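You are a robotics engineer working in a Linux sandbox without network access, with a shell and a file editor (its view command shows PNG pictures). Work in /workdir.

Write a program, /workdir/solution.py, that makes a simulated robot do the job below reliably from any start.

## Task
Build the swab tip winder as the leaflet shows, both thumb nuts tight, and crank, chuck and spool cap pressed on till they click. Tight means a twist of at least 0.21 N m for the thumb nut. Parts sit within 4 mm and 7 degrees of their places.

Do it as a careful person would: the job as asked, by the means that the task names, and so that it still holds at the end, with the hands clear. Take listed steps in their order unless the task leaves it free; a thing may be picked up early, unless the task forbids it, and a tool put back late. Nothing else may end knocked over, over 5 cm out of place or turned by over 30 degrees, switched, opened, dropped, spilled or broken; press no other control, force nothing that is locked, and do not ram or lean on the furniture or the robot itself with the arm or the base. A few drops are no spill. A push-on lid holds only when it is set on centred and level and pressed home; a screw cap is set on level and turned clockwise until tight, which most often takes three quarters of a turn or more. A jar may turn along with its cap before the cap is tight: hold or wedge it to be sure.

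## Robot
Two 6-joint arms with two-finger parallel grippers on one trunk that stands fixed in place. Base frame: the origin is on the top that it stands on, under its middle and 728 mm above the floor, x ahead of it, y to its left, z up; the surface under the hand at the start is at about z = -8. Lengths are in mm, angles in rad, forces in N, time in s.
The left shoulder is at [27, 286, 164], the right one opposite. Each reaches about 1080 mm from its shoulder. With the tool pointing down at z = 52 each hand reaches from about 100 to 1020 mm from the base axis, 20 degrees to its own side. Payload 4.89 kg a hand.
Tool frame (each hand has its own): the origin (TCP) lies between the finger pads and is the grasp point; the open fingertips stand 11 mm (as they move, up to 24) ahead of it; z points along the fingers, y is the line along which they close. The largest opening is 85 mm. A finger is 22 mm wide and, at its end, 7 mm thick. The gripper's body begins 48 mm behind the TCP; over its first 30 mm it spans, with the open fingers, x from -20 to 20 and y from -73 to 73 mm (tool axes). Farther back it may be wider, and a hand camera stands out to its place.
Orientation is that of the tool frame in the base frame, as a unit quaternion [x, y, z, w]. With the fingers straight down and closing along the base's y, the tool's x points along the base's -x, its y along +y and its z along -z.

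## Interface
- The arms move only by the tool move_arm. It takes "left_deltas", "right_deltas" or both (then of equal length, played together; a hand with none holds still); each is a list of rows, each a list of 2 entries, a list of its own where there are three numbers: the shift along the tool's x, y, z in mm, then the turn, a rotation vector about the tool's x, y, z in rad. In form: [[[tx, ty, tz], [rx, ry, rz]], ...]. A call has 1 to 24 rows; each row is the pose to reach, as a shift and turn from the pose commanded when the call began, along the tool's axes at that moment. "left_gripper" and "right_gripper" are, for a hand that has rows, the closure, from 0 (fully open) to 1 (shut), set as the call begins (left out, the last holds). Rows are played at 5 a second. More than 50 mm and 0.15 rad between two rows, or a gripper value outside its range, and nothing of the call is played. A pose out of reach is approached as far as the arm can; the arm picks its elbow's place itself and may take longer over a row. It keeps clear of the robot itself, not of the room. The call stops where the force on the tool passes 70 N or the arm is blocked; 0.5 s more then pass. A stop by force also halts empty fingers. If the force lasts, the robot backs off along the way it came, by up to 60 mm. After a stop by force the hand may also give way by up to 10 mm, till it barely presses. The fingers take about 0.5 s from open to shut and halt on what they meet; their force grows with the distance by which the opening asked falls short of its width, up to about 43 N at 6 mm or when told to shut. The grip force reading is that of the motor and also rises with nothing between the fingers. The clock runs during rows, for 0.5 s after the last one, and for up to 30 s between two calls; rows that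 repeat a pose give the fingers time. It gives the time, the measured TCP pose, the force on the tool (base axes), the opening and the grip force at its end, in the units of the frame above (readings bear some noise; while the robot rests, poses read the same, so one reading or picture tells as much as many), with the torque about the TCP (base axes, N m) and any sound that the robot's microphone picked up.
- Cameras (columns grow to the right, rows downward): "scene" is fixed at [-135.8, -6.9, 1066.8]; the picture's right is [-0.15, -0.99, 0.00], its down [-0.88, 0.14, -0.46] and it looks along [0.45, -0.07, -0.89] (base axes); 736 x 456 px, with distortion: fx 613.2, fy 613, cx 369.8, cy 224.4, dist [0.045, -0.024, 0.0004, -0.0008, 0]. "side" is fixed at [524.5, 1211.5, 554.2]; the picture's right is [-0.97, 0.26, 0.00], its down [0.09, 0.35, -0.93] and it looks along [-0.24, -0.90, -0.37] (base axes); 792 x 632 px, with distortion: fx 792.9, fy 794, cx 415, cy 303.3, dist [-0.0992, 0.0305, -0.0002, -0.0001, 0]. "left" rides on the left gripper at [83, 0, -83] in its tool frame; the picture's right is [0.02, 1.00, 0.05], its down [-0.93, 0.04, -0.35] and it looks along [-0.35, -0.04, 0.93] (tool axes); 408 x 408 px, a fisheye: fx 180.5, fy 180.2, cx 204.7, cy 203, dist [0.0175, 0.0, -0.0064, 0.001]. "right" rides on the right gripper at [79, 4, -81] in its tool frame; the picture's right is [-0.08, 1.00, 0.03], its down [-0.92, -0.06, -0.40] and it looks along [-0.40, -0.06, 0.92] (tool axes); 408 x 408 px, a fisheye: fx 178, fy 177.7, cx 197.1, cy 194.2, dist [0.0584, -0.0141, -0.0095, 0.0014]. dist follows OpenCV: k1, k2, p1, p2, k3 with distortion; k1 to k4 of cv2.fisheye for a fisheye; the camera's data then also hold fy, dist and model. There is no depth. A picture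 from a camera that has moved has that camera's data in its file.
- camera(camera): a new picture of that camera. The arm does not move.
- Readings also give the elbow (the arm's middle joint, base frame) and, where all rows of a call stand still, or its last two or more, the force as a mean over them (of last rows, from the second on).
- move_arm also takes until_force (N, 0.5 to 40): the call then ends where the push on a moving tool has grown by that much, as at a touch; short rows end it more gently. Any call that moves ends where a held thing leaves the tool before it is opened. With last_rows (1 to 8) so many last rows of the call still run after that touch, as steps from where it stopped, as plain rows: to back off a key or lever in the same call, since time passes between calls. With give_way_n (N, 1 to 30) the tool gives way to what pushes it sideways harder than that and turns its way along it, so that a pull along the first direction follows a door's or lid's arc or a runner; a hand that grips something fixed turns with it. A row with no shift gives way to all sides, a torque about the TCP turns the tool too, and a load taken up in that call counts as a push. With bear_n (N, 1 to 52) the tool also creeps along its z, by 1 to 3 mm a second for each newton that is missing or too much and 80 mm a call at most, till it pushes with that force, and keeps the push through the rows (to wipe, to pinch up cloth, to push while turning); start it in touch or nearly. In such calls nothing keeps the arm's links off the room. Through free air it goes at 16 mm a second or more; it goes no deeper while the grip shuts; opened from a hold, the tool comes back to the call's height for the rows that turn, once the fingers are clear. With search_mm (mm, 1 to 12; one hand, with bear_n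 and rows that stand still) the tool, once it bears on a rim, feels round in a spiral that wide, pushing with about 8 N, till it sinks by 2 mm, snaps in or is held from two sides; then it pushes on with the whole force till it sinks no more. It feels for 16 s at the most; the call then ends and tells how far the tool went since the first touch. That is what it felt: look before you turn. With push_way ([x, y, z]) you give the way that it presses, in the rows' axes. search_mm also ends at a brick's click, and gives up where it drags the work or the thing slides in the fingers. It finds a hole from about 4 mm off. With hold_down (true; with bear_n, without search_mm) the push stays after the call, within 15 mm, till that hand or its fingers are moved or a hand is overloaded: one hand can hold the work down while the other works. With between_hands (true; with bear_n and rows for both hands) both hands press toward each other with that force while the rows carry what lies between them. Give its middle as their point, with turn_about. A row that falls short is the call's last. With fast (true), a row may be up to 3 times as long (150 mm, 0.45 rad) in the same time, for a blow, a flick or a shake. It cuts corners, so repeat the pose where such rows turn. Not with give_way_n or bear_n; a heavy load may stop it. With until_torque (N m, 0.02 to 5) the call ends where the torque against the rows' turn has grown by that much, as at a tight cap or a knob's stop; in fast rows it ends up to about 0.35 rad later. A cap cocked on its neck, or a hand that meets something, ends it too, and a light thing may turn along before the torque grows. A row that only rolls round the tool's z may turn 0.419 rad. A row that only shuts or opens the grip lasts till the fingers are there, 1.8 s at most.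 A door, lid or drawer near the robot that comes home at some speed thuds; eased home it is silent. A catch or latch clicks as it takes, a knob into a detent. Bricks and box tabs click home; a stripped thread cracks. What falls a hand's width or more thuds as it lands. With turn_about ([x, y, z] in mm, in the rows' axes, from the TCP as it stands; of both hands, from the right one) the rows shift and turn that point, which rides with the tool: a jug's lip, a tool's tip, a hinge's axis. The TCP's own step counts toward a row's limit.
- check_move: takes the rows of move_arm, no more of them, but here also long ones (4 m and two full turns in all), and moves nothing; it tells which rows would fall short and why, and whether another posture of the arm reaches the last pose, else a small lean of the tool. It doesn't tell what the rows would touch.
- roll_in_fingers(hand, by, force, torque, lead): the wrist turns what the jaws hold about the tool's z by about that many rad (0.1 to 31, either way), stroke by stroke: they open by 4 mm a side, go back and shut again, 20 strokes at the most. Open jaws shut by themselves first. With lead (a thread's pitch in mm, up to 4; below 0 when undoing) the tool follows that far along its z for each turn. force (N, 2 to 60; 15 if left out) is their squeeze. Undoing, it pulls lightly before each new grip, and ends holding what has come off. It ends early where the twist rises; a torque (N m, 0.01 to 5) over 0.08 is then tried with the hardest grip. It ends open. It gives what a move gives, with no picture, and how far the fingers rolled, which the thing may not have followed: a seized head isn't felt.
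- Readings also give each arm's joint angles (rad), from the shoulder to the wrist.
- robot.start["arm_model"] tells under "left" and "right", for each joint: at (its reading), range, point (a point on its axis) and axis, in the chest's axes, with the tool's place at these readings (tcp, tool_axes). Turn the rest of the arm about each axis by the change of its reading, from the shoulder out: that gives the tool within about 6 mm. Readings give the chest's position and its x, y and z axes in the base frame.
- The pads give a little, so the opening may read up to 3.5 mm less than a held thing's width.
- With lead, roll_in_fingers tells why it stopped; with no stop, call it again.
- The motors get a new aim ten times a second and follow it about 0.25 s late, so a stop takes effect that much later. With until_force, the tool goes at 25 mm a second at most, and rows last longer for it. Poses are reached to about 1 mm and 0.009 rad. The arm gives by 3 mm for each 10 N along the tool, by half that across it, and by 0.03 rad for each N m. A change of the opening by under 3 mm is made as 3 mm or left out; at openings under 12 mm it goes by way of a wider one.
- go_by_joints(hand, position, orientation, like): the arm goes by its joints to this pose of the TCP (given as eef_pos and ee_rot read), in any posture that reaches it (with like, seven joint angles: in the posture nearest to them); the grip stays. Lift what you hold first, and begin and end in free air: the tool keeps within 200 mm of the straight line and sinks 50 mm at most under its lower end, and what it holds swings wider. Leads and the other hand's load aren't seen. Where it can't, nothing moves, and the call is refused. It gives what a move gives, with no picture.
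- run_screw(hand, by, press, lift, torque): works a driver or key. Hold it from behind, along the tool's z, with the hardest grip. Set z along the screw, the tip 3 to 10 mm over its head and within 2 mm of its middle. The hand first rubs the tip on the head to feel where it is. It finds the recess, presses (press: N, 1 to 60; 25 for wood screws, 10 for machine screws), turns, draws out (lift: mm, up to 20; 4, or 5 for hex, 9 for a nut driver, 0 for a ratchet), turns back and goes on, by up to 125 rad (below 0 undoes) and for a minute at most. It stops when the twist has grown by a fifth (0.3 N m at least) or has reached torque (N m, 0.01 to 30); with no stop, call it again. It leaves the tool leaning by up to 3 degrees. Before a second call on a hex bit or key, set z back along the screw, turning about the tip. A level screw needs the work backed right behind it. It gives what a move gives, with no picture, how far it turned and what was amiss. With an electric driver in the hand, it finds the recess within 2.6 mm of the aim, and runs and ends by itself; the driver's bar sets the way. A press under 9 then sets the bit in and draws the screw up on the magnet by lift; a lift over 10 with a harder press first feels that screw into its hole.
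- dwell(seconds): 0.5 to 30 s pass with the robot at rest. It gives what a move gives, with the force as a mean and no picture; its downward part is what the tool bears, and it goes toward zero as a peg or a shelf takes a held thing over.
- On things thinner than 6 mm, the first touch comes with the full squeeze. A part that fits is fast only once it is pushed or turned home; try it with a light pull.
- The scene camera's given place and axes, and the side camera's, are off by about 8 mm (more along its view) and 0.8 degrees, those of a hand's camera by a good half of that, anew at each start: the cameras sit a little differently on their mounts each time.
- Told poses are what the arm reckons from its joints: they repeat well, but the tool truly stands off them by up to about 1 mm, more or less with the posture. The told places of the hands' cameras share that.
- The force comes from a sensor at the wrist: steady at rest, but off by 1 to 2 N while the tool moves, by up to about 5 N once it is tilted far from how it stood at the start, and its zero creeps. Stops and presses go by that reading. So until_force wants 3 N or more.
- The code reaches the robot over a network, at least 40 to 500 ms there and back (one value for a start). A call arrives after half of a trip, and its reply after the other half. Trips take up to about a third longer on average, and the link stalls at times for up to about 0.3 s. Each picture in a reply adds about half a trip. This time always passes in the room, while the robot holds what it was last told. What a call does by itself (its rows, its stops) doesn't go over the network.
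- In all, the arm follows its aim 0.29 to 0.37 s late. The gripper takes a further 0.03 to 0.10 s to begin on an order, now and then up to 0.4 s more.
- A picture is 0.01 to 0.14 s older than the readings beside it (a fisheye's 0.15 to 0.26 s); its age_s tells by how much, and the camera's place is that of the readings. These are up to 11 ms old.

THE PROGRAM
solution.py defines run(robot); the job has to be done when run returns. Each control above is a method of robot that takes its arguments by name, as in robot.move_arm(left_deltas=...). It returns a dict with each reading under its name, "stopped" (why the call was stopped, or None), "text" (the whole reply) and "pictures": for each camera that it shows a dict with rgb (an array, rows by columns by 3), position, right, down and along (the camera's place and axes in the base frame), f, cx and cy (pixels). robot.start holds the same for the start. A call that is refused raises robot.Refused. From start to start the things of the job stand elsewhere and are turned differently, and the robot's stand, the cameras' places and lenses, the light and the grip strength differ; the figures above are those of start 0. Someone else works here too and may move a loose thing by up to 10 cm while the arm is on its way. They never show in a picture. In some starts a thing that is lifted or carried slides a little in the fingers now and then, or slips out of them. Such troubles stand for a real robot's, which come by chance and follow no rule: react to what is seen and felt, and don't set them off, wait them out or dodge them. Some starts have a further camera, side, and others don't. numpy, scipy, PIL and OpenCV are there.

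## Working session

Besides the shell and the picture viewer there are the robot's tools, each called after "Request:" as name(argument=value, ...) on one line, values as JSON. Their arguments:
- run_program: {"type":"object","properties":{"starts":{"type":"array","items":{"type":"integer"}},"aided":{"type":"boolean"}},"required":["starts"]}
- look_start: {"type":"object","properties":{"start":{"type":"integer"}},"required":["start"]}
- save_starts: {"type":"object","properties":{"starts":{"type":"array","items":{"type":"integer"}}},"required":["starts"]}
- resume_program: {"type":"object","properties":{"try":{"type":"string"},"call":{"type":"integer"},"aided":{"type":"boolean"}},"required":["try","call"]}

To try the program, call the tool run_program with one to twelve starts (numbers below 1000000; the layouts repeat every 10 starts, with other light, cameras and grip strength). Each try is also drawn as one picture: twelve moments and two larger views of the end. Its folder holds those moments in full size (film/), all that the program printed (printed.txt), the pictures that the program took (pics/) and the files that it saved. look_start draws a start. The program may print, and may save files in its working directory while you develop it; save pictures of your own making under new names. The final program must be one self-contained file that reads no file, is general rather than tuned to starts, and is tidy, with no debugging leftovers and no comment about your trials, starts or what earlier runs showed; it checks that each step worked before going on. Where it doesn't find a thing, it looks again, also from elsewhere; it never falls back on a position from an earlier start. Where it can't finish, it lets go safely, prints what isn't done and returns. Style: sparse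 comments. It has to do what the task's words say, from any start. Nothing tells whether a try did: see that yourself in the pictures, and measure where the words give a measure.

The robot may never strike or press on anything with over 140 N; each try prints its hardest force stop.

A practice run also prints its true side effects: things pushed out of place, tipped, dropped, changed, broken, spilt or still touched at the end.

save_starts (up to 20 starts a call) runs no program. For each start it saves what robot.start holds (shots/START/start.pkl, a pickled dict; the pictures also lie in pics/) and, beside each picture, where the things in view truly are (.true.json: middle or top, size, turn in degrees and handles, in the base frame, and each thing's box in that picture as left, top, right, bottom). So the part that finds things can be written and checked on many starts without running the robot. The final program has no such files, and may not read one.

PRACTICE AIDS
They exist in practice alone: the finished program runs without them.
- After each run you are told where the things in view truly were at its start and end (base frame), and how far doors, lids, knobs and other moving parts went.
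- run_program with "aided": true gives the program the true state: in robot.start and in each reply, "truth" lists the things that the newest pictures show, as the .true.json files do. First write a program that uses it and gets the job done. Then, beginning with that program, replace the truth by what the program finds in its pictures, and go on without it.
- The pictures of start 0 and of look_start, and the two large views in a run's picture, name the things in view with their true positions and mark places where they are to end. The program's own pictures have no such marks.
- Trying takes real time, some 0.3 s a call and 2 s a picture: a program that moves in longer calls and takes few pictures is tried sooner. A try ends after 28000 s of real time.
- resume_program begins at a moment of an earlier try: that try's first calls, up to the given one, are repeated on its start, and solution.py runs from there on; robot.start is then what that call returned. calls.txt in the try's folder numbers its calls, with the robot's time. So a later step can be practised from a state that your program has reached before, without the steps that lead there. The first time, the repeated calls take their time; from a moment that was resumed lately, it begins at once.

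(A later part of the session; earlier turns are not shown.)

Request:
run_program(starts=[100,101,102,103,104,105,106,107,108])

```text
start 100: the program ran to its end; ended at 1502 s after 711 calls; force stops 0; side effects: none; picture: runs/024_start100/film.png
truly, at the start (base frame, mm): large red wheel middle [342.0, 198.0, 32.0], turned -13.0 degrees; yellow idler wheel middle [349.0, 20.0, 11.0], turned -39.0 degrees; small blue wheel middle [144.0, 310.0, 21.0], turned 9.0 degrees; spacer sleeve middle [424.0, 248.0, 14.0], turned 37.0 degrees; spacer sleeve middle [265.0, 440.0, 2.0], turned -149.0 degrees; bridge bar middle [328.0, 369.0, 17.0], turned 165.0 degrees; cotton spool middle [347.0, -175.0, 23.0], turned -160.0 degrees; guide post middle [255.0, -272.0, 41.0], turned 11.0 degrees; wetting cup middle [147.0, -168.0, 20.0], turned -99.0 degrees; thumb nut middle [216.0, -167.0, 10.0], turned 61.0 degrees; thumb nut middle [390.0, -82.0, 10.0], turned -112.0 degrees; hand crank middle [319.0, -334.0, 9.0], turned -125.0 degrees; brass chuck middle [132.0, -241.0, 12.0], turned -6.0 degrees; orange spool cap middle [140.0, -115.0, 10.0], turned 69.0 degrees; tip winder leaflet middle [492.0, -374.0, 124.0], turned -96.0 degrees; small orange t-shirt middle [592.0, 37.0, 23.0], its own corners (two of the hem, then the upper outer ends) [[513.0, 39.0, -7.0], [586.0, 41.0, -7.0], [630.0, -67.0, -7.0], [546.0, 118.0, -7.0]], the middle of its top edge [673.0, 4.0, -3.0], 21% lying open
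truly, at the end (base frame, mm): large red wheel middle [227.0, 95.0, 43.0], turned 106.0 degrees; yellow idler wheel middle [222.0, 47.0, 32.0], turned 79.0 degrees; small blue wheel middle [218.0, 14.0, 43.0], turned 143.0 degrees; spacer sleeve middle [232.0, 143.0, 35.0], turned -120.0 degrees; spacer sleeve middle [213.0, -28.0, 35.0], turned -51.0 degrees; bridge bar middle [222.0, 57.0, 48.0], turned -96.0 degrees; cotton spool middle [286.0, 93.0, 44.0], turned -46.0 degrees; guide post middle [278.0, 22.0, 48.0], turned 72.0 degrees; wetting cup middle [269.0, -35.0, 30.0], turned 120.0 degrees; thumb nut middle [213.0, -28.0, 57.0], turned -4.0 degrees; thumb nut middle [233.0, 142.0, 57.0], turned 36.0 degrees; hand crank middle [228.0, 109.0, 81.0], turned -95.0 degrees; brass chuck middle [218.0, 14.0, 76.0], turned 111.0 degrees; orange spool cap middle [285.0, 93.0, 73.0], turned -7.0 degrees

start 101: the program ran to its end; ended at 1904 s after 871 calls; force stops 0; side effects: none; picture: runs/024_start101/film.png
truly, at the start (base frame, mm): large red wheel middle [49.0, 139.0, 11.0], turned 142.0 degrees; yellow idler wheel middle [199.0, 115.0, 12.0], turned -15.0 degrees; small blue wheel middle [133.0, 214.0, 36.0], turned 154.0 degrees; spacer sleeve middle [296.0, 239.0, 15.0], turned 20.0 degrees; spacer sleeve middle [189.0, 353.0, 3.0], turned 36.0 degrees; bridge bar middle [208.0, 295.0, 18.0], turned -172.0 degrees; cotton spool middle [409.0, -332.0, 24.0], turned -137.0 degrees; guide post middle [304.0, -333.0, 41.0], turned -98.0 degrees; wetting cup middle [216.0, -243.0, 21.0], turned -26.0 degrees; thumb nut middle [103.0, -277.0, 0.0], turned -109.0 degrees; thumb nut middle [278.0, -300.0, 11.0], turned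 -55.0 degrees; hand crank middle [281.0, -210.0, 13.0], turned 82.0 degrees; brass chuck middle [201.0, -301.0, 13.0], turned 139.0 degrees; orange spool cap middle [366.0, -152.0, 11.0], turned 164.0 degrees; small orange t-shirt middle [549.0, 49.0, 25.0], its own corners (two of the hem, then the upper outer ends) [[472.0, 30.0, -5.0], [541.0, 51.0, -6.0], [612.0, -41.0, -6.0], [483.0, 115.0, -6.0]], the middle of its top edge [635.0, 39.0, -2.0], 21% lying open; tip winder leaflet middle [564.0, -319.0, 126.0], turned -79.0 degrees
truly, at the end (base frame, mm): large red wheel middle [184.0, 9.0, 43.0], turned 34.0 degrees; yellow idler wheel middle [192.0, -37.0, 32.0], turned 143.0 degrees; small blue wheel middle [197.0, -69.0, 43.0], turned 96.0 degrees; spacer sleeve middle [178.0, 55.0, 35.0], turned 44.0 degrees; spacer sleeve middle [202.0, -111.0, 35.0], turned -120.0 degrees; bridge bar middle [191.0, -28.0, 48.0], turned -81.0 degrees; cotton spool middle [241.0, 22.0, 45.0], turned -120.0 degrees; guide post middle [250.0, -47.0, 49.0], turned -14.0 degrees; wetting cup middle [257.0, -102.0, 31.0], turned 159.0 degrees; thumb nut middle [177.0, 56.0, 58.0], turned 18.0 degrees; thumb nut middle [203.0, -111.0, 58.0], turned 107.0 degrees; hand crank middle [182.0, 23.0, 81.0], turned -82.0 degrees; brass chuck middle [197.0, -69.0, 76.0], turned 48.0 degrees; orange spool cap middle [240.0, 23.0, 73.0], turned 47.0 degrees; tip winder leaflet middle [564.0, -319.0, 126.0], turned -79.0 degrees

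start 102: the program ran to its end; ended at 1584 s after 722 calls; force stops 0; side effects: none; picture: runs/024_start102/film.png
truly, at the start (base frame, mm): large red wheel middle [113.0, 85.0, 19.0], turned 133.0 degrees; yellow idler wheel middle [299.0, 144.0, 9.0], turned -27.0 degrees; small blue wheel middle [188.0, 205.0, 30.0], turned 20.0 degrees; spacer sleeve middle [212.0, 331.0, 1.0], turned 170.0 degrees; spacer sleeve middle [101.0, 227.0, 12.0], turned 19.0 degrees; bridge bar middle [226.0, 269.0, 16.0], turned -165.0 degrees; cotton spool middle [445.0, -192.0, 21.0], turned 99.0 degrees; guide post middle [377.0, -342.0, 38.0], turned -76.0 degrees; wetting cup middle [229.0, -240.0, 18.0], turned -108.0 degrees; thumb nut middle [313.0, -311.0, 8.0], turned 125.0 degrees; thumb nut middle [456.0, -293.0, 8.0], turned 170.0 degrees; hand crank middle [293.0, -200.0, 10.0], turned 25.0 degrees; brass chuck middle [209.0, -339.0, -1.0], turned -47.0 degrees; orange spool cap middle [273.0, -399.0, 9.0], turned 75.0 degrees; tip winder leaflet middle [657.0, -334.0, 123.0], turned -74.0 degrees; small orange t-shirt middle [587.0, 59.0, 22.0], its own corners (two of the hem, then the upper outer ends) [[511.0, 33.0, -8.0], [579.0, 60.0, -8.0], [658.0, -26.0, -9.0], [515.0, 119.0, -9.0]], the middle of its top edge [674.0, 56.0, -5.0], 21% lying open
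truly, at the end (base frame, mm): large red wheel middle [227.0, -15.0, 40.0], turned 18.0 degrees; yellow idler wheel middle [237.0, -61.0, 29.0], turned 121.0 degrees; small blue wheel middle [245.0, -92.0, 40.0], turned 63.0 degrees; spacer sleeve middle [254.0, -132.0, 32.0], turned -33.0 degrees; spacer sleeve middle [216.0, 30.0, 32.0], turned 62.0 degrees; bridge bar middle [235.0, -51.0, 45.0], turned -76.0 degrees; cotton spool middle [280.0, 3.0, 42.0], turned 7.0 degrees; guide post middle [297.0, -65.0, 46.0], turned -122.0 degrees; wetting cup middle [308.0, -120.0, 28.0], turned 46.0 degrees; thumb nut middle [216.0, 30.0, 55.0], turned 78.0 degrees; thumb nut middle [255.0, -133.0, 55.0], turned 50.0 degrees; hand crank middle [224.0, -1.0, 77.0], turned -78.0 degrees; brass chuck middle [245.0, -92.0, 72.0], turned 40.0 degrees; orange spool cap middle [281.0, 3.0, 70.0], turned 132.0 degrees; tip winder leaflet middle [657.0, -334.0, 123.0], turned -74.0 degrees

start 103: the program ran to its end; ended at 1768 s after 871 calls; force stops 0; side effects: none; picture: runs/024_start103/film.png
truly, at the start (base frame, mm): large red wheel middle [226.0, 159.0, 33.0], turned -35.0 degrees; yellow idler wheel middle [278.0, 18.0, 11.0], turned -179.0 degrees; small blue wheel middle [1.0, 127.0, 22.0], turned 14.0 degrees; spacer sleeve middle [124.0, 297.0, 3.0], turned 126.0 degrees; spacer sleeve middle [167.0, 307.0, 3.0], turned -127.0 degrees; bridge bar middle [149.0, 245.0, 18.0], turned -164.0 degrees; cotton spool middle [397.0, -228.0, 24.0], turned 165.0 degrees; guide post middle [308.0, -383.0, 42.0], turned -87.0 degrees; wetting cup middle [116.0, -302.0, 10.0], turned 53.0 degrees; thumb nut middle [196.0, -277.0, 11.0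], turned -86.0 degrees; thumb nut middle [364.0, -369.0, 11.0], turned 61.0 degrees; hand crank middle [253.0, -297.0, 13.0], turned 110.0 degrees; brass chuck middle [176.0, -372.0, 12.0], turned -163.0 degrees; orange spool cap middle [184.0, -434.0, 11.0], turned -31.0 degrees; small orange t-shirt middle [513.0, 28.0, 24.0], its own corners (two of the hem, then the upper outer ends) [[438.0, 2.0, -6.0], [505.0, 29.0, -6.0], [585.0, -56.0, -7.0], [441.0, 87.0, -7.0]], the middle of its top edge [600.0, 26.0, -3.0], 21% lying open; cream assembly board middle [229.0, -77.0, 5.0], turned -75.0 degrees
truly, at the end (base frame, mm): large red wheel middle [152.0, -48.0, 44.0], turned -107.0 degrees; yellow idler wheel middle [163.0, -94.0, 33.0], turned -93.0 degrees; spacer sleeve middle [140.0, -2.0, 35.0], turned 155.0 degrees; spacer sleeve middle [182.0, -168.0, 35.0], turned 83.0 degrees; bridge bar middle [161.0, -85.0, 49.0], turned -76.0 degrees; cotton spool middle [208.0, -29.0, 45.0], turned 180.0 degrees; guide post middle [225.0, -99.0, 49.0], turned -31.0 degrees; wetting cup middle [237.0, -155.0, 31.0], turned -48.0 degrees; thumb nut middle [140.0, -1.0, 58.0], turned 45.0 degrees; thumb nut middle [182.0, -168.0, 58.0], turned 9.0 degrees; hand crank middle [149.0, -33.0, 82.0], turned -79.0 degrees; brass chuck middle [172.0, -126.0, 76.0], turned -47.0 degrees; orange spool cap middle [207.0, -29.0, 74.0], turned 29.0 degrees; tip winder leaflet middle [589.0, -353.0, 125.0], turned -73.0 degrees

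start 104: the program ran to its end; ended at 1634 s after 739 calls; force stops 0; side effects: none; picture: runs/024_start104/film.png
truly, at the start (base frame, mm): large red wheel middle [259.0, 233.0, 36.0], turned -167.0 degrees; yellow idler wheel middle [404.0, 225.0, 11.0], turned 64.0 degrees; small blue wheel middle [174.0, 245.0, 21.0], turned -118.0 degrees; spacer sleeve middle [366.0, 422.0, 3.0], turned -160.0 degrees; spacer sleeve middle [329.0, 447.0, 3.0], turned 17.0 degrees; bridge bar middle [366.0, 360.0, 18.0], turned -7.0 degrees; cotton spool middle [307.0, -374.0, 12.0], turned -9.0 degrees; guide post middle [237.0, -274.0, 41.0], turned 14.0 degrees; wetting cup middle [193.0, -112.0, 21.0], turned 27.0 degrees; thumb nut middle [91.0, -171.0, -1.0], turned -104.0 degrees; thumb nut middle [330.0, -306.0, 10.0], turned 173.0 degrees; hand crank middle [241.0, -210.0, 14.0], turned -136.0 degrees; brass chuck middle [101.0, -100.0, 1.0], turned -45.0 degrees; orange spool cap middle [366.0, -177.0, 11.0], turned 76.0 degrees; tip winder leaflet middle [487.0, -380.0, 125.0], turned -100.0 degrees; small orange t-shirt middle [602.0, 3.0, 24.0], its own corners (two of the hem, then the upper outer ends) [[523.0, 13.0, -6.0], [596.0, 7.0, -6.0], [630.0, -104.0, -7.0], [564.0, 88.0, -7.0]], the middle of its top edge [679.0, -37.0, -3.0], 21% lying open
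truly, at the end (base frame, mm): large red wheel middle [242.0, 95.0, 43.0], turned 67.0 degrees; yellow idler wheel middle [233.0, 48.0, 32.0], turned -105.0 degrees; spacer sleeve middle [251.0, 141.0, 35.0], turned -175.0 degrees; spacer sleeve middle [219.0, -26.0, 35.0], turned 156.0 degrees; bridge bar middle [235.0, 57.0, 48.0], turned -101.0 degrees; cotton spool middle [300.0, 89.0, 45.0], turned -80.0 degrees; guide post middle [286.0, 19.0, 49.0], turned 62.0 degrees; wetting cup middle [274.0, -36.0, 30.0], turned -15.0 degrees; thumb nut middle [251.0, 142.0, 58.0], turned 147.0 degrees; thumb nut middle [219.0, -27.0, 58.0], turned 41.0 degrees; hand crank middle [244.0, 109.0, 81.0], turned -99.0 degrees; brass chuck middle [227.0, 15.0, 76.0], turned 163.0 degrees; orange spool cap middle [300.0, 89.0, 74.0], turned -143.0 degrees

start 105: the program ran to its end; ended at 1805 s after 759 calls; force stops 0; side effects: none; picture: runs/024_start105/film.png
truly, at the start (base frame, mm): large red wheel middle [175.0, 103.0, 32.0], turned 156.0 degrees; yellow idler wheel middle [350.0, -41.0, 9.0], turned 74.0 degrees; small blue wheel middle [75.0, 60.0, 19.0], turned 92.0 degrees; spacer sleeve middle [242.0, 344.0, 0.0], turned -16.0 degrees; spacer sleeve middle [78.0, 212.0, 0.0], turned -39.0 degrees; bridge bar middle [225.0, 259.0, 15.0], turned -166.0 degrees; cotton spool middle [427.0, -232.0, 21.0], turned 170.0 degrees; guide post middle [347.0, -360.0, 38.0], turned -79.0 degrees; wetting cup middle [184.0, -335.0, 7.0], turned -24.0 degrees; thumb nut middle [284.0, -330.0, 8.0], turned 105.0 degrees; thumb nut middle [136.0, -232.0, -3.0], turned 163.0 degrees; hand crank middle [197.0, -434.0, -1.0], turned -34.0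 degrees; brass chuck middle [272.0, -282.0, 10.0], turned -167.0 degrees; orange spool cap middle [414.0, -141.0, 8.0], turned 45.0 degrees; small orange t-shirt middle [577.0, 29.0, 22.0], its own corners (two of the hem, then the upper outer ends) [[500.0, 7.0, -8.0], [569.0, 31.0, -8.0], [644.0, -59.0, -9.0], [508.0, 93.0, -9.0]], the middle of its top edge [664.0, 22.0, -5.0], 21% lying open; tip winder leaflet middle [631.0, -397.0, 123.0], turned -80.0 degrees
truly, at the end (base frame, mm): large red wheel middle [214.0, -26.0, 40.0], turned -148.0 degrees; yellow idler wheel middle [223.0, -72.0, 29.0], turned -161.0 degrees; small blue wheel middle [230.0, -103.0, 40.0], turned -58.0 degrees; spacer sleeve middle [238.0, -145.0, 32.0], turned 175.0 degrees; bridge bar middle [221.0, -62.0, 45.0], turned -79.0 degrees; cotton spool middle [269.0, -10.0, 41.0], turned -113.0 degrees; guide post middle [283.0, -78.0, 45.0], turned -128.0 degrees; wetting cup middle [292.0, -134.0, 27.0], turned 25.0 degrees; thumb nut middle [238.0, -144.0, 54.0], turned 58.0 degrees; thumb nut middle [205.0, 20.0, 54.0], turned 89.0 degrees; hand crank middle [211.0, -12.0, 77.0], turned -79.0 degrees; brass chuck middle [230.0, -103.0, 72.0], turned -99.0 degrees; orange spool cap middle [269.0, -10.0, 70.0], turned -33.0 degrees; shelf tray leaflet middle [562.0, 82.0, 963.0], turned -79.0 degrees; tip winder leaflet middle [631.0, -397.0, 123.0], turned -80.0 degrees

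start 106: the program ran to its end; ended at 1602 s after 833 calls; force stops 0; side effects: none; picture: runs/024_start106/film.png
truly, at the start (base frame, mm): large red wheel middle [73.0, 102.0, 11.0], turned 100.0 degrees; yellow idler wheel middle [254.0, 136.0, 11.0], turned 3.0 degrees; small blue wheel middle [118.0, 163.0, 33.0], turned -31.0 degrees; spacer sleeve middle [209.0, 194.0, 14.0], turned 34.0 degrees; spacer sleeve middle [232.0, 338.0, 2.0], turned -45.0 degrees; bridge bar middle [236.0, 281.0, 18.0], turned -179.0 degrees; cotton spool middle [374.0, -174.0, 24.0], turned -166.0 degrees; guide post middle [336.0, -382.0, 42.0], turned -81.0 degrees; wetting cup middle [191.0, -318.0, 21.0], turned -148.0 degrees; thumb nut middle [269.0, -267.0, 10.0], turned 67.0 degrees; thumb nut middle [262.0, -204.0, 10.0], turned -26.0 degrees; hand crank middle [260.0, -435.0, 13.0], turned -85.0 degrees; brass chuck middle [146.0, -247.0, 0.0], turned -19.0 degrees; orange spool cap middle [222.0, -437.0, 11.0], turned -154.0 degrees; tip winder leaflet middle [607.0, -343.0, 124.0], turned -86.0 degrees; small orange t-shirt middle [578.0, 18.0, 23.0], its own corners (two of the hem, then the upper outer ends) [[501.0, -1.0, -7.0], [570.0, 19.0, -7.0], [641.0, -73.0, -8.0], [512.0, 84.0, -8.0]], the middle of its top edge [664.0, 7.0, -4.0], 21% lying open
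truly, at the end (base frame, mm): large red wheel middle [209.0, -21.0, 44.0], turned -65.0 degrees; yellow idler wheel middle [216.0, -69.0, 33.0], turned 87.0 degrees; small blue wheel middle [222.0, -104.0, 44.0], turned -130.0 degrees; spacer sleeve middle [229.0, -148.0, 36.0], turned -112.0 degrees; bridge bar middle [215.0, -60.0, 50.0], turned -81.0 degrees; cotton spool middle [268.0, -7.0, 46.0], turned -156.0 degrees; guide post middle [279.0, -80.0, 50.0], turned -12.0 degrees; wetting cup middle [286.0, -139.0, 31.0], turned -173.0 degrees; thumb nut middle [228.0, -148.0, 60.0], turned -79.0 degrees; thumb nut middle [201.0, 28.0, 60.0], turned 103.0 degrees; hand crank middle [207.0, -6.0, 84.0], turned -81.0 degrees; brass chuck middle [222.0, -104.0, 79.0], turned -31.0 degrees; orange spool cap middle [268.0, -7.0, 76.0], turned 73.0 degrees; tip winder leaflet middle [607.0, -343.0, 124.0], turned -86.0 degrees; shelf tray leaflet middle [565.0, 71.0, 964.0], turned -81.0 degrees

start 107: the program ran to its end; ended at 1709 s after 793 calls; force stops 0; side effects: none; picture: runs/024_start107/film.png
truly, at the start (base frame, mm): large red wheel middle [130.0, 141.0, 35.0], turned 102.0 degrees; yellow idler wheel middle [264.0, 160.0, 10.0], turned 11.0 degrees; small blue wheel middle [110.0, 216.0, 35.0], turned 47.0 degrees; spacer sleeve middle [272.0, 223.0, 13.0], turned 4.0 degrees; spacer sleeve middle [155.0, 220.0, 13.0], turned -66.0 degrees; bridge bar middle [183.0, 307.0, 17.0], turned -162.0 degrees; cotton spool middle [252.0, -428.0, 19.0], turned -162.0 degrees; guide post middle [323.0, -314.0, 38.0], turned -117.0 degrees; wetting cup middle [125.0, -276.0, 8.0], turned -113.0 degrees; thumb nut middle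 [221.0, -355.0, 9.0], turned 163.0 degrees; thumb nut middle [426.0, -248.0, 9.0], turned -137.0 degrees; hand crank middle [387.0, -315.0, 12.0], turned 148.0 degrees; brass chuck middle [247.0, -247.0, 11.0], turned -170.0 degrees; orange spool cap middle [97.0, -188.0, -2.0], turned 153.0 degrees; tip winder leaflet middle [599.0, -334.0, 124.0], turned -75.0 degrees; cream assembly board middle [249.0, -28.0, 4.0], turned -78.0 degrees
truly, at the end (base frame, mm): large red wheel middle [173.0, 7.0, 43.0], turned -112.0 degrees; yellow idler wheel middle [182.0, -41.0, 32.0], turned -56.0 degrees; small blue wheel middle [189.0, -74.0, 43.0], turned 156.0 degrees; spacer sleeve middle [198.0, -117.0, 35.0], turned 9.0 degrees; spacer sleeve middle [163.0, 55.0, 35.0], turned 155.0 degrees; bridge bar middle [180.0, -31.0, 48.0], turned -78.0 degrees; cotton spool middle [230.0, 23.0, 44.0], turned -41.0 degrees; guide post middle [244.0, -48.0, 49.0], turned 15.0 degrees; wetting cup middle [254.0, -105.0, 30.0], turned -11.0 degrees; thumb nut middle [198.0, -117.0, 58.0], turned -135.0 degrees; thumb nut middle [163.0, 54.0, 58.0], turned 118.0 degrees; hand crank middle [171.0, 22.0, 82.0], turned -84.0 degrees; brass chuck middle [189.0, -74.0, 76.0], turned -125.0 degrees; orange spool cap middle [230.0, 23.0, 74.0], turned 84.0 degrees; tip winder leaflet middle [599.0, -334.0, 124.0], turned -75.0 degrees

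start 108: the program ran to its end; ended at 1844 s after 829 calls; force stops 0; side effects: none; picture: runs/024_start108/film.png
truly, at the start (base frame, mm): large red wheel middle [94.0, 125.0, 27.0], turned -76.0 degrees; yellow idler wheel middle [238.0, 140.0, 16.0], turned -139.0 degrees; small blue wheel middle [104.0, 198.0, 38.0], turned 104.0 degrees; spacer sleeve middle [174.0, 336.0, 7.0], turned -162.0 degrees; spacer sleeve middle [105.0, 298.0, 19.0], turned -9.0 degrees; bridge bar middle [221.0, 282.0, 23.0], turned -160.0 degrees; cotton spool middle [396.0, -191.0, 28.0], turned 111.0 degrees; guide post middle [312.0, -374.0, 47.0], turned 8.0 degrees; wetting cup middle [135.0, -271.0, 14.0], turned 158.0 degrees; thumb nut middle [154.0, -332.0, 5.0], turned -104.0 degrees; thumb nut middle [452.0, -398.0, 15.0], turned -18.0 degrees; hand crank middle [365.0, -473.0, 5.0], turned -130.0 degrees; brass chuck middle [262.0, -377.0, 17.0], turned 176.0 degrees; orange spool cap middle [314.0, -318.0, 15.0], turned 25.0 degrees; small orange t-shirt middle [560.0, 19.0, 28.0], its own corners (two of the hem, then the upper outer ends) [[482.0, 1.0, -2.0], [553.0, 21.0, -3.0], [622.0, -72.0, -3.0], [495.0, 86.0, -3.0]], the middle of its top edge [646.0, 7.0, 1.0], 21% lying open; tip winder leaflet middle [600.0, -386.0, 129.0], turned -83.0 degrees
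truly, at the end (base frame, mm): large red wheel middle [191.0, -15.0, 49.0], turned -27.0 degrees; yellow idler wheel middle [197.0, -63.0, 37.0], turned -101.0 degrees; small blue wheel middle [202.0, -97.0, 49.0], turned 45.0 degrees; spacer sleeve middle [207.0, -141.0, 40.0], turned -154.0 degrees; spacer sleeve middle [185.0, 34.0, 40.0], turned -35.0 degrees; bridge bar middle [196.0, -54.0, 54.0], turned -82.0 degrees; cotton spool middle [249.0, -1.0, 50.0], turned -31.0 degrees; guide post middle [259.0, -75.0, 54.0], turned 46.0 degrees; wetting cup middle [265.0, -133.0, 35.0], turned -44.0 degrees; thumb nut middle [184.0, 34.0, 64.0], turned -109.0 degrees; thumb nut middle [208.0, -141.0, 64.0], turned -139.0 degrees; hand crank middle [189.0, 0.0, 88.0], turned -82.0 degrees; brass chuck middle [202.0, -97.0, 82.0], turned 137.0 degrees; orange spool cap middle [249.0, -2.0, 80.0], turned 154.0 degrees; tip winder leaflet middle [600.0, -386.0, 129.0], turned -83.0 degrees
```

```bash
cd /workdir/runs; for s in 100 101 102 103 104 105 106 107 108; do echo "== $s"; ls 024_start$s | tr '\n' ' '; echo; cat 024_start$s/printed.txt | head -5; done; head -c 1500 024_start101/calls.txt; cp /workdir/solution.py /workdir/dev/sol_024.py
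```

```text
== 100
calls.txt film film.png pics printed.txt solution.py 
== 101
calls.txt film film.png pics printed.txt solution.py 
== 102
calls.txt film film.png pics printed.txt solution.py 
== 103
calls.txt film film.png pics printed.txt solution.py 
== 104
calls.txt film film.png pics printed.txt solution.py 
== 105
calls.txt film film.png pics printed.txt solution.py 
== 106
calls.txt film film.png pics printed.txt solution.py 
== 107
calls.txt film film.png pics printed.txt solution.py 
== 108
calls.txt film film.png pics printed.txt solution.py 
1 0.2 s camera
2 0.7 s camera
3 2.2 s move_arm
4 4.9 s move_arm
5 6.3 s move_arm
6 8.3 s move_arm
7 10.9 s move_arm
8 11.2 s camera
9 11.9 s check_move
10 13.7 s move_arm
11 14.0 s check_move
12 19.4 s move_arm
13 19.7 s check_move
14 22.3 s move_arm
15 22.6 s camera
16 23.1 s check_move
17 25.5 s move_arm
18 25.8 s check_move
19 28.4 s move_arm
20 28.7 s camera
21 29.2 s check_move
22 32.2 s move_arm
23 32.5 s camera
24 33.0 s check_move
25 35.7 s move_arm
26 36.0 s camera
27 36.5 s check_move
28 38.7 s move_arm
29 39.0 s camera
30 39.4 s check_move
31 42.4 s move_arm
32 42.7 s camera
33 43.2 s check_move
34 45.8 s move_arm
35 46.1 s camera
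36 46.6 s check_move
37 49.2 s move_arm
38 49.5 s camera
39 50.1 s check_move
40 54.9 s move_arm
41 55.3 s check_move
42 60.7 s move_arm
43 61.0 s check_move
44 63.0 s move_arm
45 63.3 s camera
46 63.8 s check_move
47 66.4 s move_arm
48 66.7 s camera
49 67.2 s check_move
50 70.2 s move_arm
51 70.5 s camera
52 71.1 s check_move
53 73.9 s move_arm
54 74.2 s camera
55 74.7 s check_move
56 76.9 s move_arm
57 77.2 s camera
58 77.6 s check_move
59 80.7 s move_arm
60 81.0 s camera
61 81.5 s check_move
62 84.0 s move_arm
63 84.3 s camera
64 84.8 s check_move
65 87.4 s move_arm
66 87.7 s camera
67 89.3 s check_move
68 91.9 s move_arm
69 92.2 s camera
70 92.7 s check_move
71 94.7 s move_arm
72 95.1 s camera
73 95.5 s check_move
74 97.4 s move_arm
75 97.7 s camera
76 98.2 s check_move
77 99.9 s move_arm
78 100.2 s camera
79 100.8 s check_move
80 104
```

View /workdir/runs/024_start101/film.png

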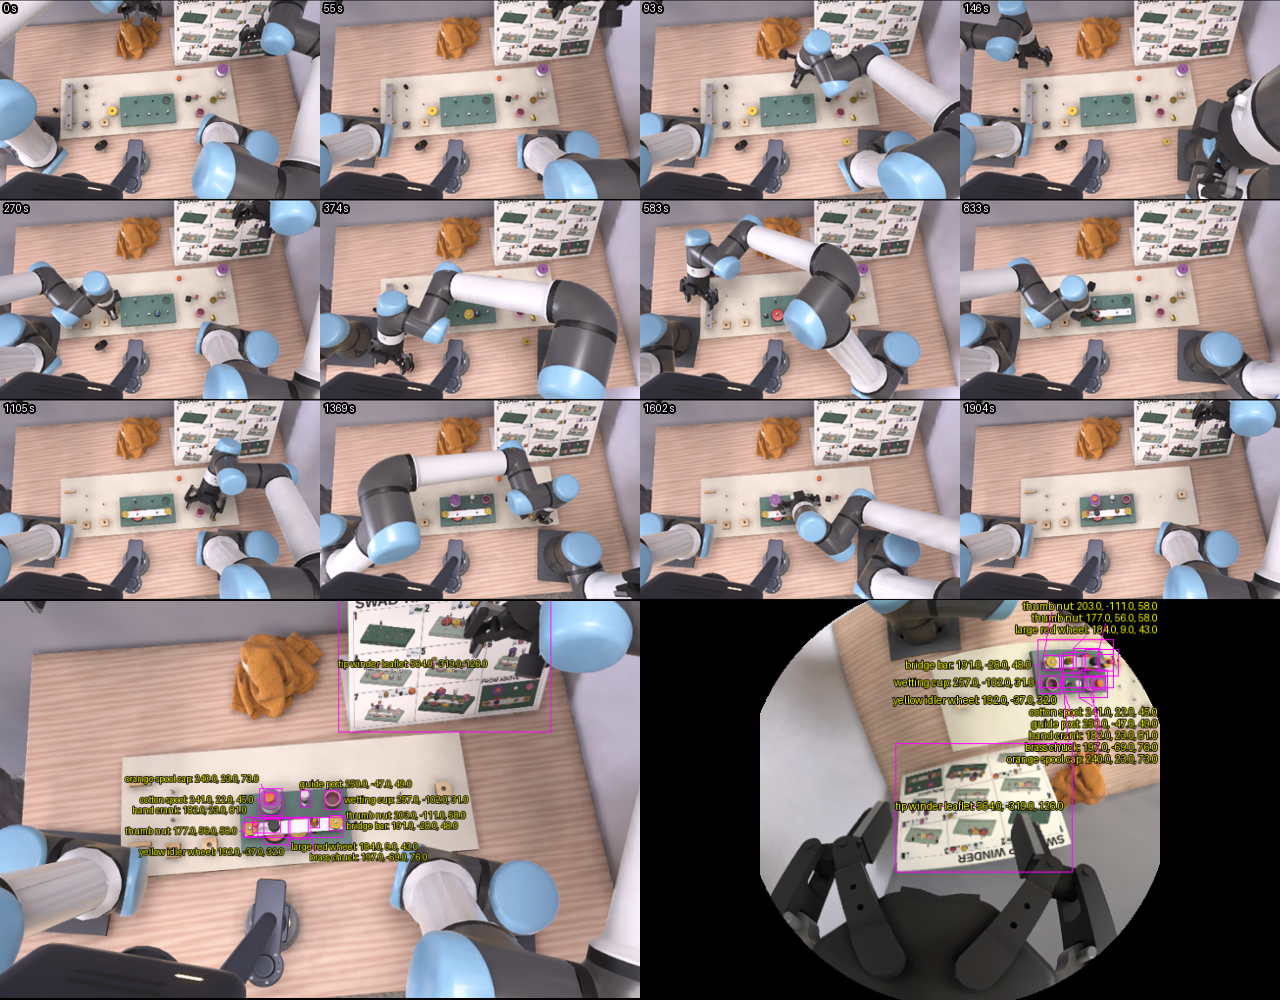

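```bash
cd /workdir/dev; cat src/a_geom.py src/b_shape.py src/c_kit.py
```

```text
"""Builds the swab tip winder with two arms and their hand cameras. Lengths are in mm, angles in rad."""
import contextlib
import copy
import itertools
import re
from functools import cached_property, lru_cache

import cv2
import numpy as np
from scipy import ndimage
from scipy.spatial.distance import cdist
from scipy.spatial.transform import Rotation

PI = np.pi
EX, EY, EZ = np.eye(3)
HANDS = ("left", "right")
OTHER = {"left": "right", "right": "left"}


class Failed(Exception):
    """A step did not work out."""


# ---------------------------------------------------------------- geometry

def unit(v):
    v = np.asarray(v, float)
    return v / np.maximum(np.linalg.norm(v, axis=-1, keepdims=True), 1e-9)


def norm(v):
    return np.linalg.norm(v, axis=-1)


def dot(a, b):
    return np.sum(a * b, -1)


def pose(shift=(0, 0, 0), turn=(0, 0, 0)):
    T = np.eye(4)
    T[:3, :3] = cv2.Rodrigues(np.asarray(turn, float))[0]
    T[:3, 3] = shift
    return T


def frame(origin, x, z):
    z = unit(z)
    y = unit(np.cross(z, x))
    T = np.zeros(y.shape[:-1] + (4, 4)) + np.eye(4)
    T[..., :3, :] = np.stack(np.broadcast_arrays(np.cross(y, z), y, z, origin), -1)
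    return T


def inv(T):
    return np.linalg.inv(T)


def apply(T, points):
    if T.ndim == 3:
        return points @ T[:, :3, :3].transpose(0, 2, 1) + T[:, None, :3, 3]
    return np.asarray(points, float) @ T[:3, :3].T + T[:3, 3]


def rotvec(T):
    return Rotation.from_matrix(T[:3, :3]).as_rotvec()


def raised(T, dz):
    return pose((0, 0, dz)) @ T


def turned(T, turn, about):
    return pose(about, turn) @ pose(-np.asarray(about)) @ T


def heading(v):
    return np.arctan2(v[..., 1], v[..., 0])


def level(yaw):
    return np.stack([np.cos(yaw), np.sin(yaw), np.zeros_like(yaw)], -1)


def angle(a, b):
    return np.arccos(np.clip(unit(a) @ unit(b), -1, 1))


def downward(point, yaw, lean=0.0):
    """Tool pose with the camera behind the point as seen along yaw; lean swings the fingers forward."""
    return frame(point, -level(yaw), -EZ) @ pose(turn=(0, -lean, 0))


def between(A, B, step=45.0, turn=0.13):
    D = inv(A) @ B
    w = rotvec(D)
    n = int(max(1, np.ceil(norm(D[:3, 3]) / step), np.ceil(norm(w) / turn)))
    return [A @ pose(D[:3, 3] * k / n, w * k / n) for k in range(1, n + 1)]


# ---------------------------------------------------------------- arm kinematics

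MIRROR = {"left": np.array([1.0, -1, 1]), "right": np.ones(3)}
ARM_ROOT = np.array([60.0, -420, 164])
JOINT_LOW = np.array([-2.9, -1.6, 0.12, -1.1, 0.3, -2.98])
JOINT_HIGH = np.array([2.9, 1.9, 2.82, 4.7, 2.85, 2.98])


def chain(q):
    """Joint centres and axes of the right arm for rows of joint angles."""
    q = np.atleast_2d(q)
    q0, q1, q2, q3, q4, q5 = q.T[:, :, None]
    ahead = np.cos(q0) * EX + np.sin(q0) * EY
    side = np.cos(q0) * EY - np.sin(q0) * EX
    elbow = ARM_ROOT + 425 * (np.sin(q1) * ahead + np.cos(q1) * EZ)
    wrist = elbow + 392 * (np.sin(q1 + q2) * ahead + np.cos(q1 + q2) * EZ)
    pitch = q1 + q2 - q3
    out = np.cos(pitch) * ahead - np.sin(pitch) * EZ
    z = np.cos(q4) * side - np.sin(q4) * (np.cos(pitch) * EZ + np.sin(pitch) * ahead)
    x = -np.cos(q5) * out - np.sin(q5) * np.cross(z, out)
    return side, elbow, wrist, out, x, z, wrist + 134 * side + 100 * out + 242 * z


def tool_pose(hand, q):
    x, z, tcp = (v.reshape(np.shape(q)[:-1] + (3,)) * MIRROR[hand] for v in chain(q)[4:])
    return frame(tcp, x, z)


def joints_for(hand, T, beyond=0.0):
    """Elbow-up joint angles for one tool pose or a stack of them; NaN where out of reach."""
    x, z, tcp = (np.asarray(T)[..., :3, k] * MIRROR[hand] for k in (0, 2, 3))
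    r = tcp - 242 * z - ARM_ROOT
    with np.errstate(invalid="ignore"):
        q0 = heading(r) - np.arcsin(134 / norm(r[..., :2]))
        ahead, side = level(q0), level(q0 + PI / 2)
        pitch = np.arctan2(-dot(z, ahead), -z[..., 2])
        out = np.cos(pitch)[..., None] * ahead - np.sin(pitch)[..., None] * EZ
        far, high = dot(r - 100 * out, ahead), (r - 100 * out)[..., 2]
        q2 = np.arccos((far ** 2 + high ** 2 - 425 ** 2 - 392 ** 2) / (2 * 425 * 392))
        q1 = np.arctan2(far, high) - np.arctan2(392 * np.sin(q2), 425 + 392 * np.cos(q2))
        q = np.stack([q0, q1, q2, q1 + q2 - pitch, np.arccos(dot(z, side)),
                      np.arctan2(-dot(x, np.cross(z, out)), -dot(x, out))], -1)
    return np.where(np.all((q > JOINT_LOW - beyond) & (q < JOINT_HIGH + beyond), -1, keepdims=True), q, np.nan)


def tip_reach(width):
    """How far the fingertips stand ahead of the TCP at an opening."""
    return np.sqrt(57.5 ** 2 - (width / 2 - 5.7) ** 2) - 33.0


# ---------------------------------------------------------------- shapes

def ring(r, z, count):
    a = (np.arange(count) + 0.5) * 2 * PI / count
    radial = np.column_stack([np.cos(a), np.sin(a), 0 * a])
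    return r * radial + z * EZ, radial


class Lathe:
    """Solid of revolution; the profile lists (radius, height, and the colour where it changes) from the bottom."""

    def __init__(self, *profile, at=(0, 0)):
        self.at = np.array([*at, 0.0])
        self.r, self.z = np.array([p[:2] for p in profile], float).T
        self.colours = list(itertools.accumulate((p[2] if len(p) > 2 else None for p in profile), lambda old, new: new or old))
        self.normals = unit(np.column_stack([np.diff(self.z), -np.diff(self.r)]))

    def contains(self, P, skin):
        P = P - self.at
        radius = np.interp(P[..., 2], self.z + 1e-6 * np.arange(len(self.z)), self.r, 0, 0)
        return np.hypot(P[..., 0], P[..., 1]) < radius - skin

    def creases(self):
        for k in range(1, len(self.r) - 1):
            points, radial = ring(self.r[k], self.z[k], int(14 + 2 * self.r[k]))
            faces = [n[0] * radial + n[1] * EZ for n in self.normals[k - 1:k + 1]]
            yield np.stack([points + self.at, np.cross(EZ, radial), *faces], 1)

    def outline(self, eye):
        eye = eye - self.at
        for k in np.flatnonzero(np.diff(self.z) > 2.5):
            (r0, r1), (z0, z1) = self.r[k:k + 2], self.z[k:k + 2]
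            graze = (r0 + (r1 - r0) * (eye[2] - z0) / (z1 - z0)) / (np.hypot(eye[0], eye[1]) + 1e-6)
            for sign in (-1, 1) if abs(graze) < 0.95 else ():
                radial = level(heading(eye) + sign * np.arccos(graze))
                along = (r1 - r0) * radial + (z1 - z0) * EZ
                points = self.at + r0 * radial + z0 * EZ + spread(int((z1 - z0) / 2))[:, None] * along
                yield np.stack([points, 0 * points + unit(along), 0 * points + radial], 1)

    def surface(self, pitch):
        for k, (n, colour) in enumerate(zip(self.normals, self.colours)):
            length = np.hypot(self.r[k + 1] - self.r[k], self.z[k + 1] - self.z[k])
            steps = spread(int(np.ceil(length / pitch)))
            for t in steps:
                r, z = (v[k] + t * (v[k + 1] - v[k]) for v in (self.r, self.z))
                points, radial = ring(r, z, int(np.ceil(2 * PI * r / pitch)) + 2)
                yield points + self.at, n[0] * radial + n[1] * EZ, 2 * PI * r * length / len(steps) / len(points), colour


class Box:
    """Cuboid with round holes (x, y, radius) in its top and bottom."""

    def __init__(self, low, high, colour, holes=()):
        self.mid, self.half = np.add(high, low) / 2, np.subtract(high, low) / 2
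        self.colour, self.holes = colour, holes

    def contains(self, P, skin):
        return np.all(np.abs(P - self.mid) < self.half - skin, axis=-1)

    def creases(self):
        for k, s, t in itertools.product(range(3), (-1, 1), (-1, 1)):
            along, a, b = np.roll(np.eye(3), -k, axis=0)
            steps = 2 * spread(int(2 + min(self.half[k] / 1.5, 30)))[:, None] - 1
            points = self.mid + self.half * (s * a + t * b + steps * along)
            yield np.stack(np.broadcast_arrays(points, along, s * a, t * b), 1)
        for (x, y, r), s in itertools.product(self.holes, (-1, 1)):
            points, radial = ring(r, self.mid[2] + s * self.half[2], int(14 + r))
            yield np.stack(np.broadcast_arrays(points + (x, y, 0), np.cross(EZ, radial), s * EZ, s * EZ), 1)

    def outline(self, eye):
        return ()

    def surface(self, pitch):
        for k, s in itertools.product(range(3), (-1, 1)):
            n, a, b = np.roll(np.eye(3), -k, axis=0)
            u, v = np.meshgrid(*(2 * spread(int(np.ceil(2 * self.half @ d / pitch))) - 1 for d in (a, b)))
            points = self.mid + self.half * (s * n + u.reshape(-1, 1) * a + v.reshape(-1, 1) * b)
            yield points, 0 * points + s * n, 4 * (self.half @ a) * (self.half @ b) / len(points), self.colour


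def spread(count):
    return (np.arange(count) + 0.5) / count


class Shape:
    def __init__(self, *solids, pitch=4.0):
        self.solids = solids
        self.creases = np.concatenate([c for s in solids for c in s.creases()])
        patches = [p for s in solids for p in s.surface(pitch)]
        self.points = np.concatenate([p[0] for p in patches])
        self.normals = np.concatenate([p[1] for p in patches])
        self.areas = np.concatenate([[p[2]] * len(p[0]) for p in patches])
        self.colours = np.concatenate([[p[3]] * len(p[0]) for p in patches])
        self.hull = np.concatenate([self.points, self.creases[:, 0]])
        self.middle = (self.hull.min(0) + self.hull.max(0)) / 2
        self.size = norm(self.hull - self.middle).max()

    def hidden(self, points, eye):
        rays = points[:, None] + unit(eye - points)[:, None] * np.geomspace(0.8, 70, 28)[:, None]
        return np.any([s.contains(rays, 0.25).any(1) for s in self.solids], axis=0)

    def edges(self, eye):
        """Points and tangents of the edges seen from the eye, and how much each can be trusted."""
        facing = np.einsum("nkj,nj->nk", self.creases[:, 2:], unit(eye - self.creases[:, 0]))
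        flat = np.einsum("nj,nj->n", self.creases[:, 2], self.creases[:, 3])
        border = (facing.min(1) < 0) & (facing.max(1) > 0)
        inner = (facing.min(1) > 0.3) * np.select([flat > 0.99, flat < 0.3, flat < 0.8], [1.0, 0.3, 0.15])
        lines = [o for s in self.solids for o in s.outline(eye)]
        edges = np.concatenate([self.creases[:, :3]] + lines)
        trust = np.concatenate([border + inner, np.ones(len(edges) - len(border))])
        trust = trust * norm(np.cross(edges[:, 1], unit(eye - edges[:, 0])))
        edges, trust = edges[trust > 0], trust[trust > 0]
        seen = ~self.hidden(edges[:, 0], eye)
        return edges[seen, 0], edges[seen, 1], trust[seen]



# ---------------------------------------------------------------- the kit
# Drawing sizes; the kit's scale is measured. The plate's frame lies in the middle of its top face.

def stack(*layers, at=(0, 0), foot=0.0):
    """Cylinders (radius, top height, colour) on top of each other."""
    profile = [(0, foot, layers[0][2])]
    for (r, top, colour), (r_next, _, colour_next) in zip(layers, layers[1:] + ((0, 0, None),)):
        profile += [(r, foot, colour), (r, top, colour_next if r_next > r else colour)]
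        foot = top
    return Lathe(*profile, (0, foot), at=at)


def wheel(r, colour):
    return Lathe((0, 0, "steel"), (4.9, 0), (4.9, 11, "yellow"), (11, 11), (11, 13, "black"), (r, 13), (r, 27), (r - 2, 28.7, colour),
                 (4.9, 28.7, "steel"), (4.9, 49.3), (3, 49.3), (3, 61), (0, 61))


def tilts(*degrees):
    return [np.array([np.sin(a), 0, np.cos(a)]) for a in np.radians(degrees)]


class Kind:
    """A sort of part: bands (half width, low, high, x) are where to grip it, rests which way is up when it lies about."""

    def __init__(self, name, tones, solids, bands, rests, is_round=True, ends_alike=False):
        self.name, self.tones, self.shape = name, tones.split(), Shape(*solids, pitch=2.5)
        self.bands, self.rests, self.is_round, self.ends_alike = bands, rests, is_round, ends_alike


HOLES = [(-45, -25, 5.3), (40, -25, 5.3), (25, 36, 5.3), (85, 34, 18.6)]
PLATE = Shape(Box((-120, -65, -22), (120, 65, 0), "green", HOLES), pitch=2)
POSTS = Shape(stack((4, 46, "steel"), at=(-95, -25)), stack((4, 46, "steel"), at=(85, -25)), stack((5, 21, "steel"), at=(5, -25)),
              stack((4.8, 44, "steel"), (3, 54, "steel"), at=(-50, 36)), pitch=2)
BOARD_LOW, BOARD_HIGH = np.array([-385.0, -95, -34]), np.array([395.0, 185, -22])
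HOLDERS = Shape(*(Box((x - 16, y - 16, -22), (x + 16, y + 16, -8), "wood") for x, y in ((-270, -45), (-190, -40), (335, 45))),
                *(Box((-364, y - 5, -22), (-316, y + 5, -10), "wood") for y in (-25, 115)),
                *(stack((r, -8, "steel"), at=(x, y), foot=-22) for x, y, r in ((-270, 85, 4), (-270, 25, 4), (-195, 45, 4), (240, 45, 2))),
                pitch=2)

RED = Kind("large red wheel", "red black", [wheel(28, "red")], [(28, 13, 27, 0), (4.9, 30, 49.3, 0)], tilts(0, 29.5, 126))
BLUE = Kind("small blue wheel", "blue black", [wheel(13, "blue")], [(13, 13, 27, 0), (4.9, 30, 49.3, 0)], tilts(0, 90, 106.5))
IDLER = Kind("yellow idler wheel", "yellow",
             [Lathe((0, 0, "hole"), (5.3, 0, "yellow"), (20, 0), (21.5, 1.5), (21.5, 14.5), (20, 16), (5.3, 16, "hole"), (0, 16))],
             [(21.5, 1, 15, 0)], tilts(0, 90), ends_alike=True)
SLEEVE = Kind("spacer sleeve", "black", [Lathe((0, 0, "black"), (4.4, 0), (8.8, 0), (8.8, 22), (4.4, 22), (0, 22))],
              [(8.8, 0, 22, 0)], tilts(0, 90), ends_alike=True)
BRIDGE = Kind("bridge bar", "", [Box((-104, -14, 0), (104, 14, 6), "steel", [(-90, 0, 4.6), (-40, 0, 5.7), (45, 0, 5.7), (90, 0, 4.6)])],
              [(14, 0, 6, 0)], [EZ], is_round=False, ends_alike=True)
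NUT = Kind("thumb nut", "yellow", [Lathe((0, 0, "hole"), (4.2, 0, "yellow"), (8, 0), (8, 4), (14.7, 4), (14.7, 14), (4.2, 14, "hole"), (0, 14))],
           [(14.6, 4, 14, 0)], tilts(0, 31, 90, 180))
CUP = Kind("wetting cup", "pink", [Lathe((0, 0, "pink"), (18, 0), (18, 36), (14.7, 36, "hole"), (0, 36))],
           [(18, 0, 36, 0)], tilts(0, 90, 180))
POST = Kind("guide post", "", [stack((4.9, 11, "steel"), (9, 14, "steel"), (4.9, 51, "steel"), (9, 59.5, "white"), (6.5, 64, "white"),
                                     (9, 72.5, "white"))],
            [(9, 51, 72.5, 0), (4.9, 17, 50, 0)], tilts(0, 90, 180))
SPOOL = Kind("cotton spool", "purple",
             [Lathe((0, 0, "hole"), (5.5, 0, "purple"), (23.6, 0), (23.6, 3), (21.5, 3, "white"), (21.5, 39, "purple"), (23.6, 39),
                    (23.6, 42), (5.5, 42, "hole"), (0, 42))],
             [(23.6, 0, 42, 0)], tilts(0, 90), ends_alike=True)
CHUCK = Kind("brass chuck", "yellow", [Lathe((0, 0, "black"), (3.1, 0, "yellow"), (9, 0), (9, 19), (3, 28), (0, 28))],
             [(9, 0, 19, 0)], tilts(0, 90))
CRANK = Kind("hand crank", "red black",
             [Lathe((0, 0, "black"), (3.1, 0), (11.8, 0), (11.8, 22), (0, 22)), Box((10, -5, 16.3), (42, 5, 20.5), "steel"),
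              Lathe((0, 20.5, "red"), (5, 20.5), (6.6, 23.5), (6.6, 36.5), (4.5, 39), (0, 39), at=(36.2, 0))],
             [(11.8, 0, 22, 0), (6.4, 21, 38, 36.2)], tilts(0, -28, 158) + [unit((-0.15, side, 0)) for side in (-1, 1)], is_round=False)
CAP = Kind("orange spool cap", "orange", [Lathe((0, 0, "black"), (3.1, 0, "orange"), (11, 0), (11, 13), (9.3, 15), (0, 15))],
           [(11, 0, 14, 0)], tilts(0, 90, 180))


class Step:
    """A step of the leaflet: where the part's foot sits on the plate, and at what height it meets its pin or hole."""

    def __init__(self, kind, place, meet, fit="slide", yaw=0.0):
        self.kind, self.place, self.stroke, self.fit, self.yaw = kind, np.array(place), meet - place[2], fit, yaw


STEPS = [Step(BLUE, (40, -25, -11), 0), Step(IDLER, (5, -25, 1), 21), Step(RED, (-45, -25, -11), 4),
         Step(SLEEVE, (-95, -25, 0), 46), Step(SLEEVE, (85, -25, 0), 46),
         Step(BRIDGE, (-5, -25, 22), 50),
         Step(NUT, (-95, -25, 28), 46, "screw"), Step(NUT, (85, -25, 28), 46, "screw"),
         Step(CUP, (85, 34, -11), 0), Step(POST, (25, 36, -11), 0), Step(SPOOL, (-50, 36, 0), 54),
         Step(CHUCK, (40, -25, 40), 50, "click"), Step(CRANK, (-45, -25, 40), 50, "click", PI), Step(CAP, (-50, 36, 45), 54, "click")]
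```

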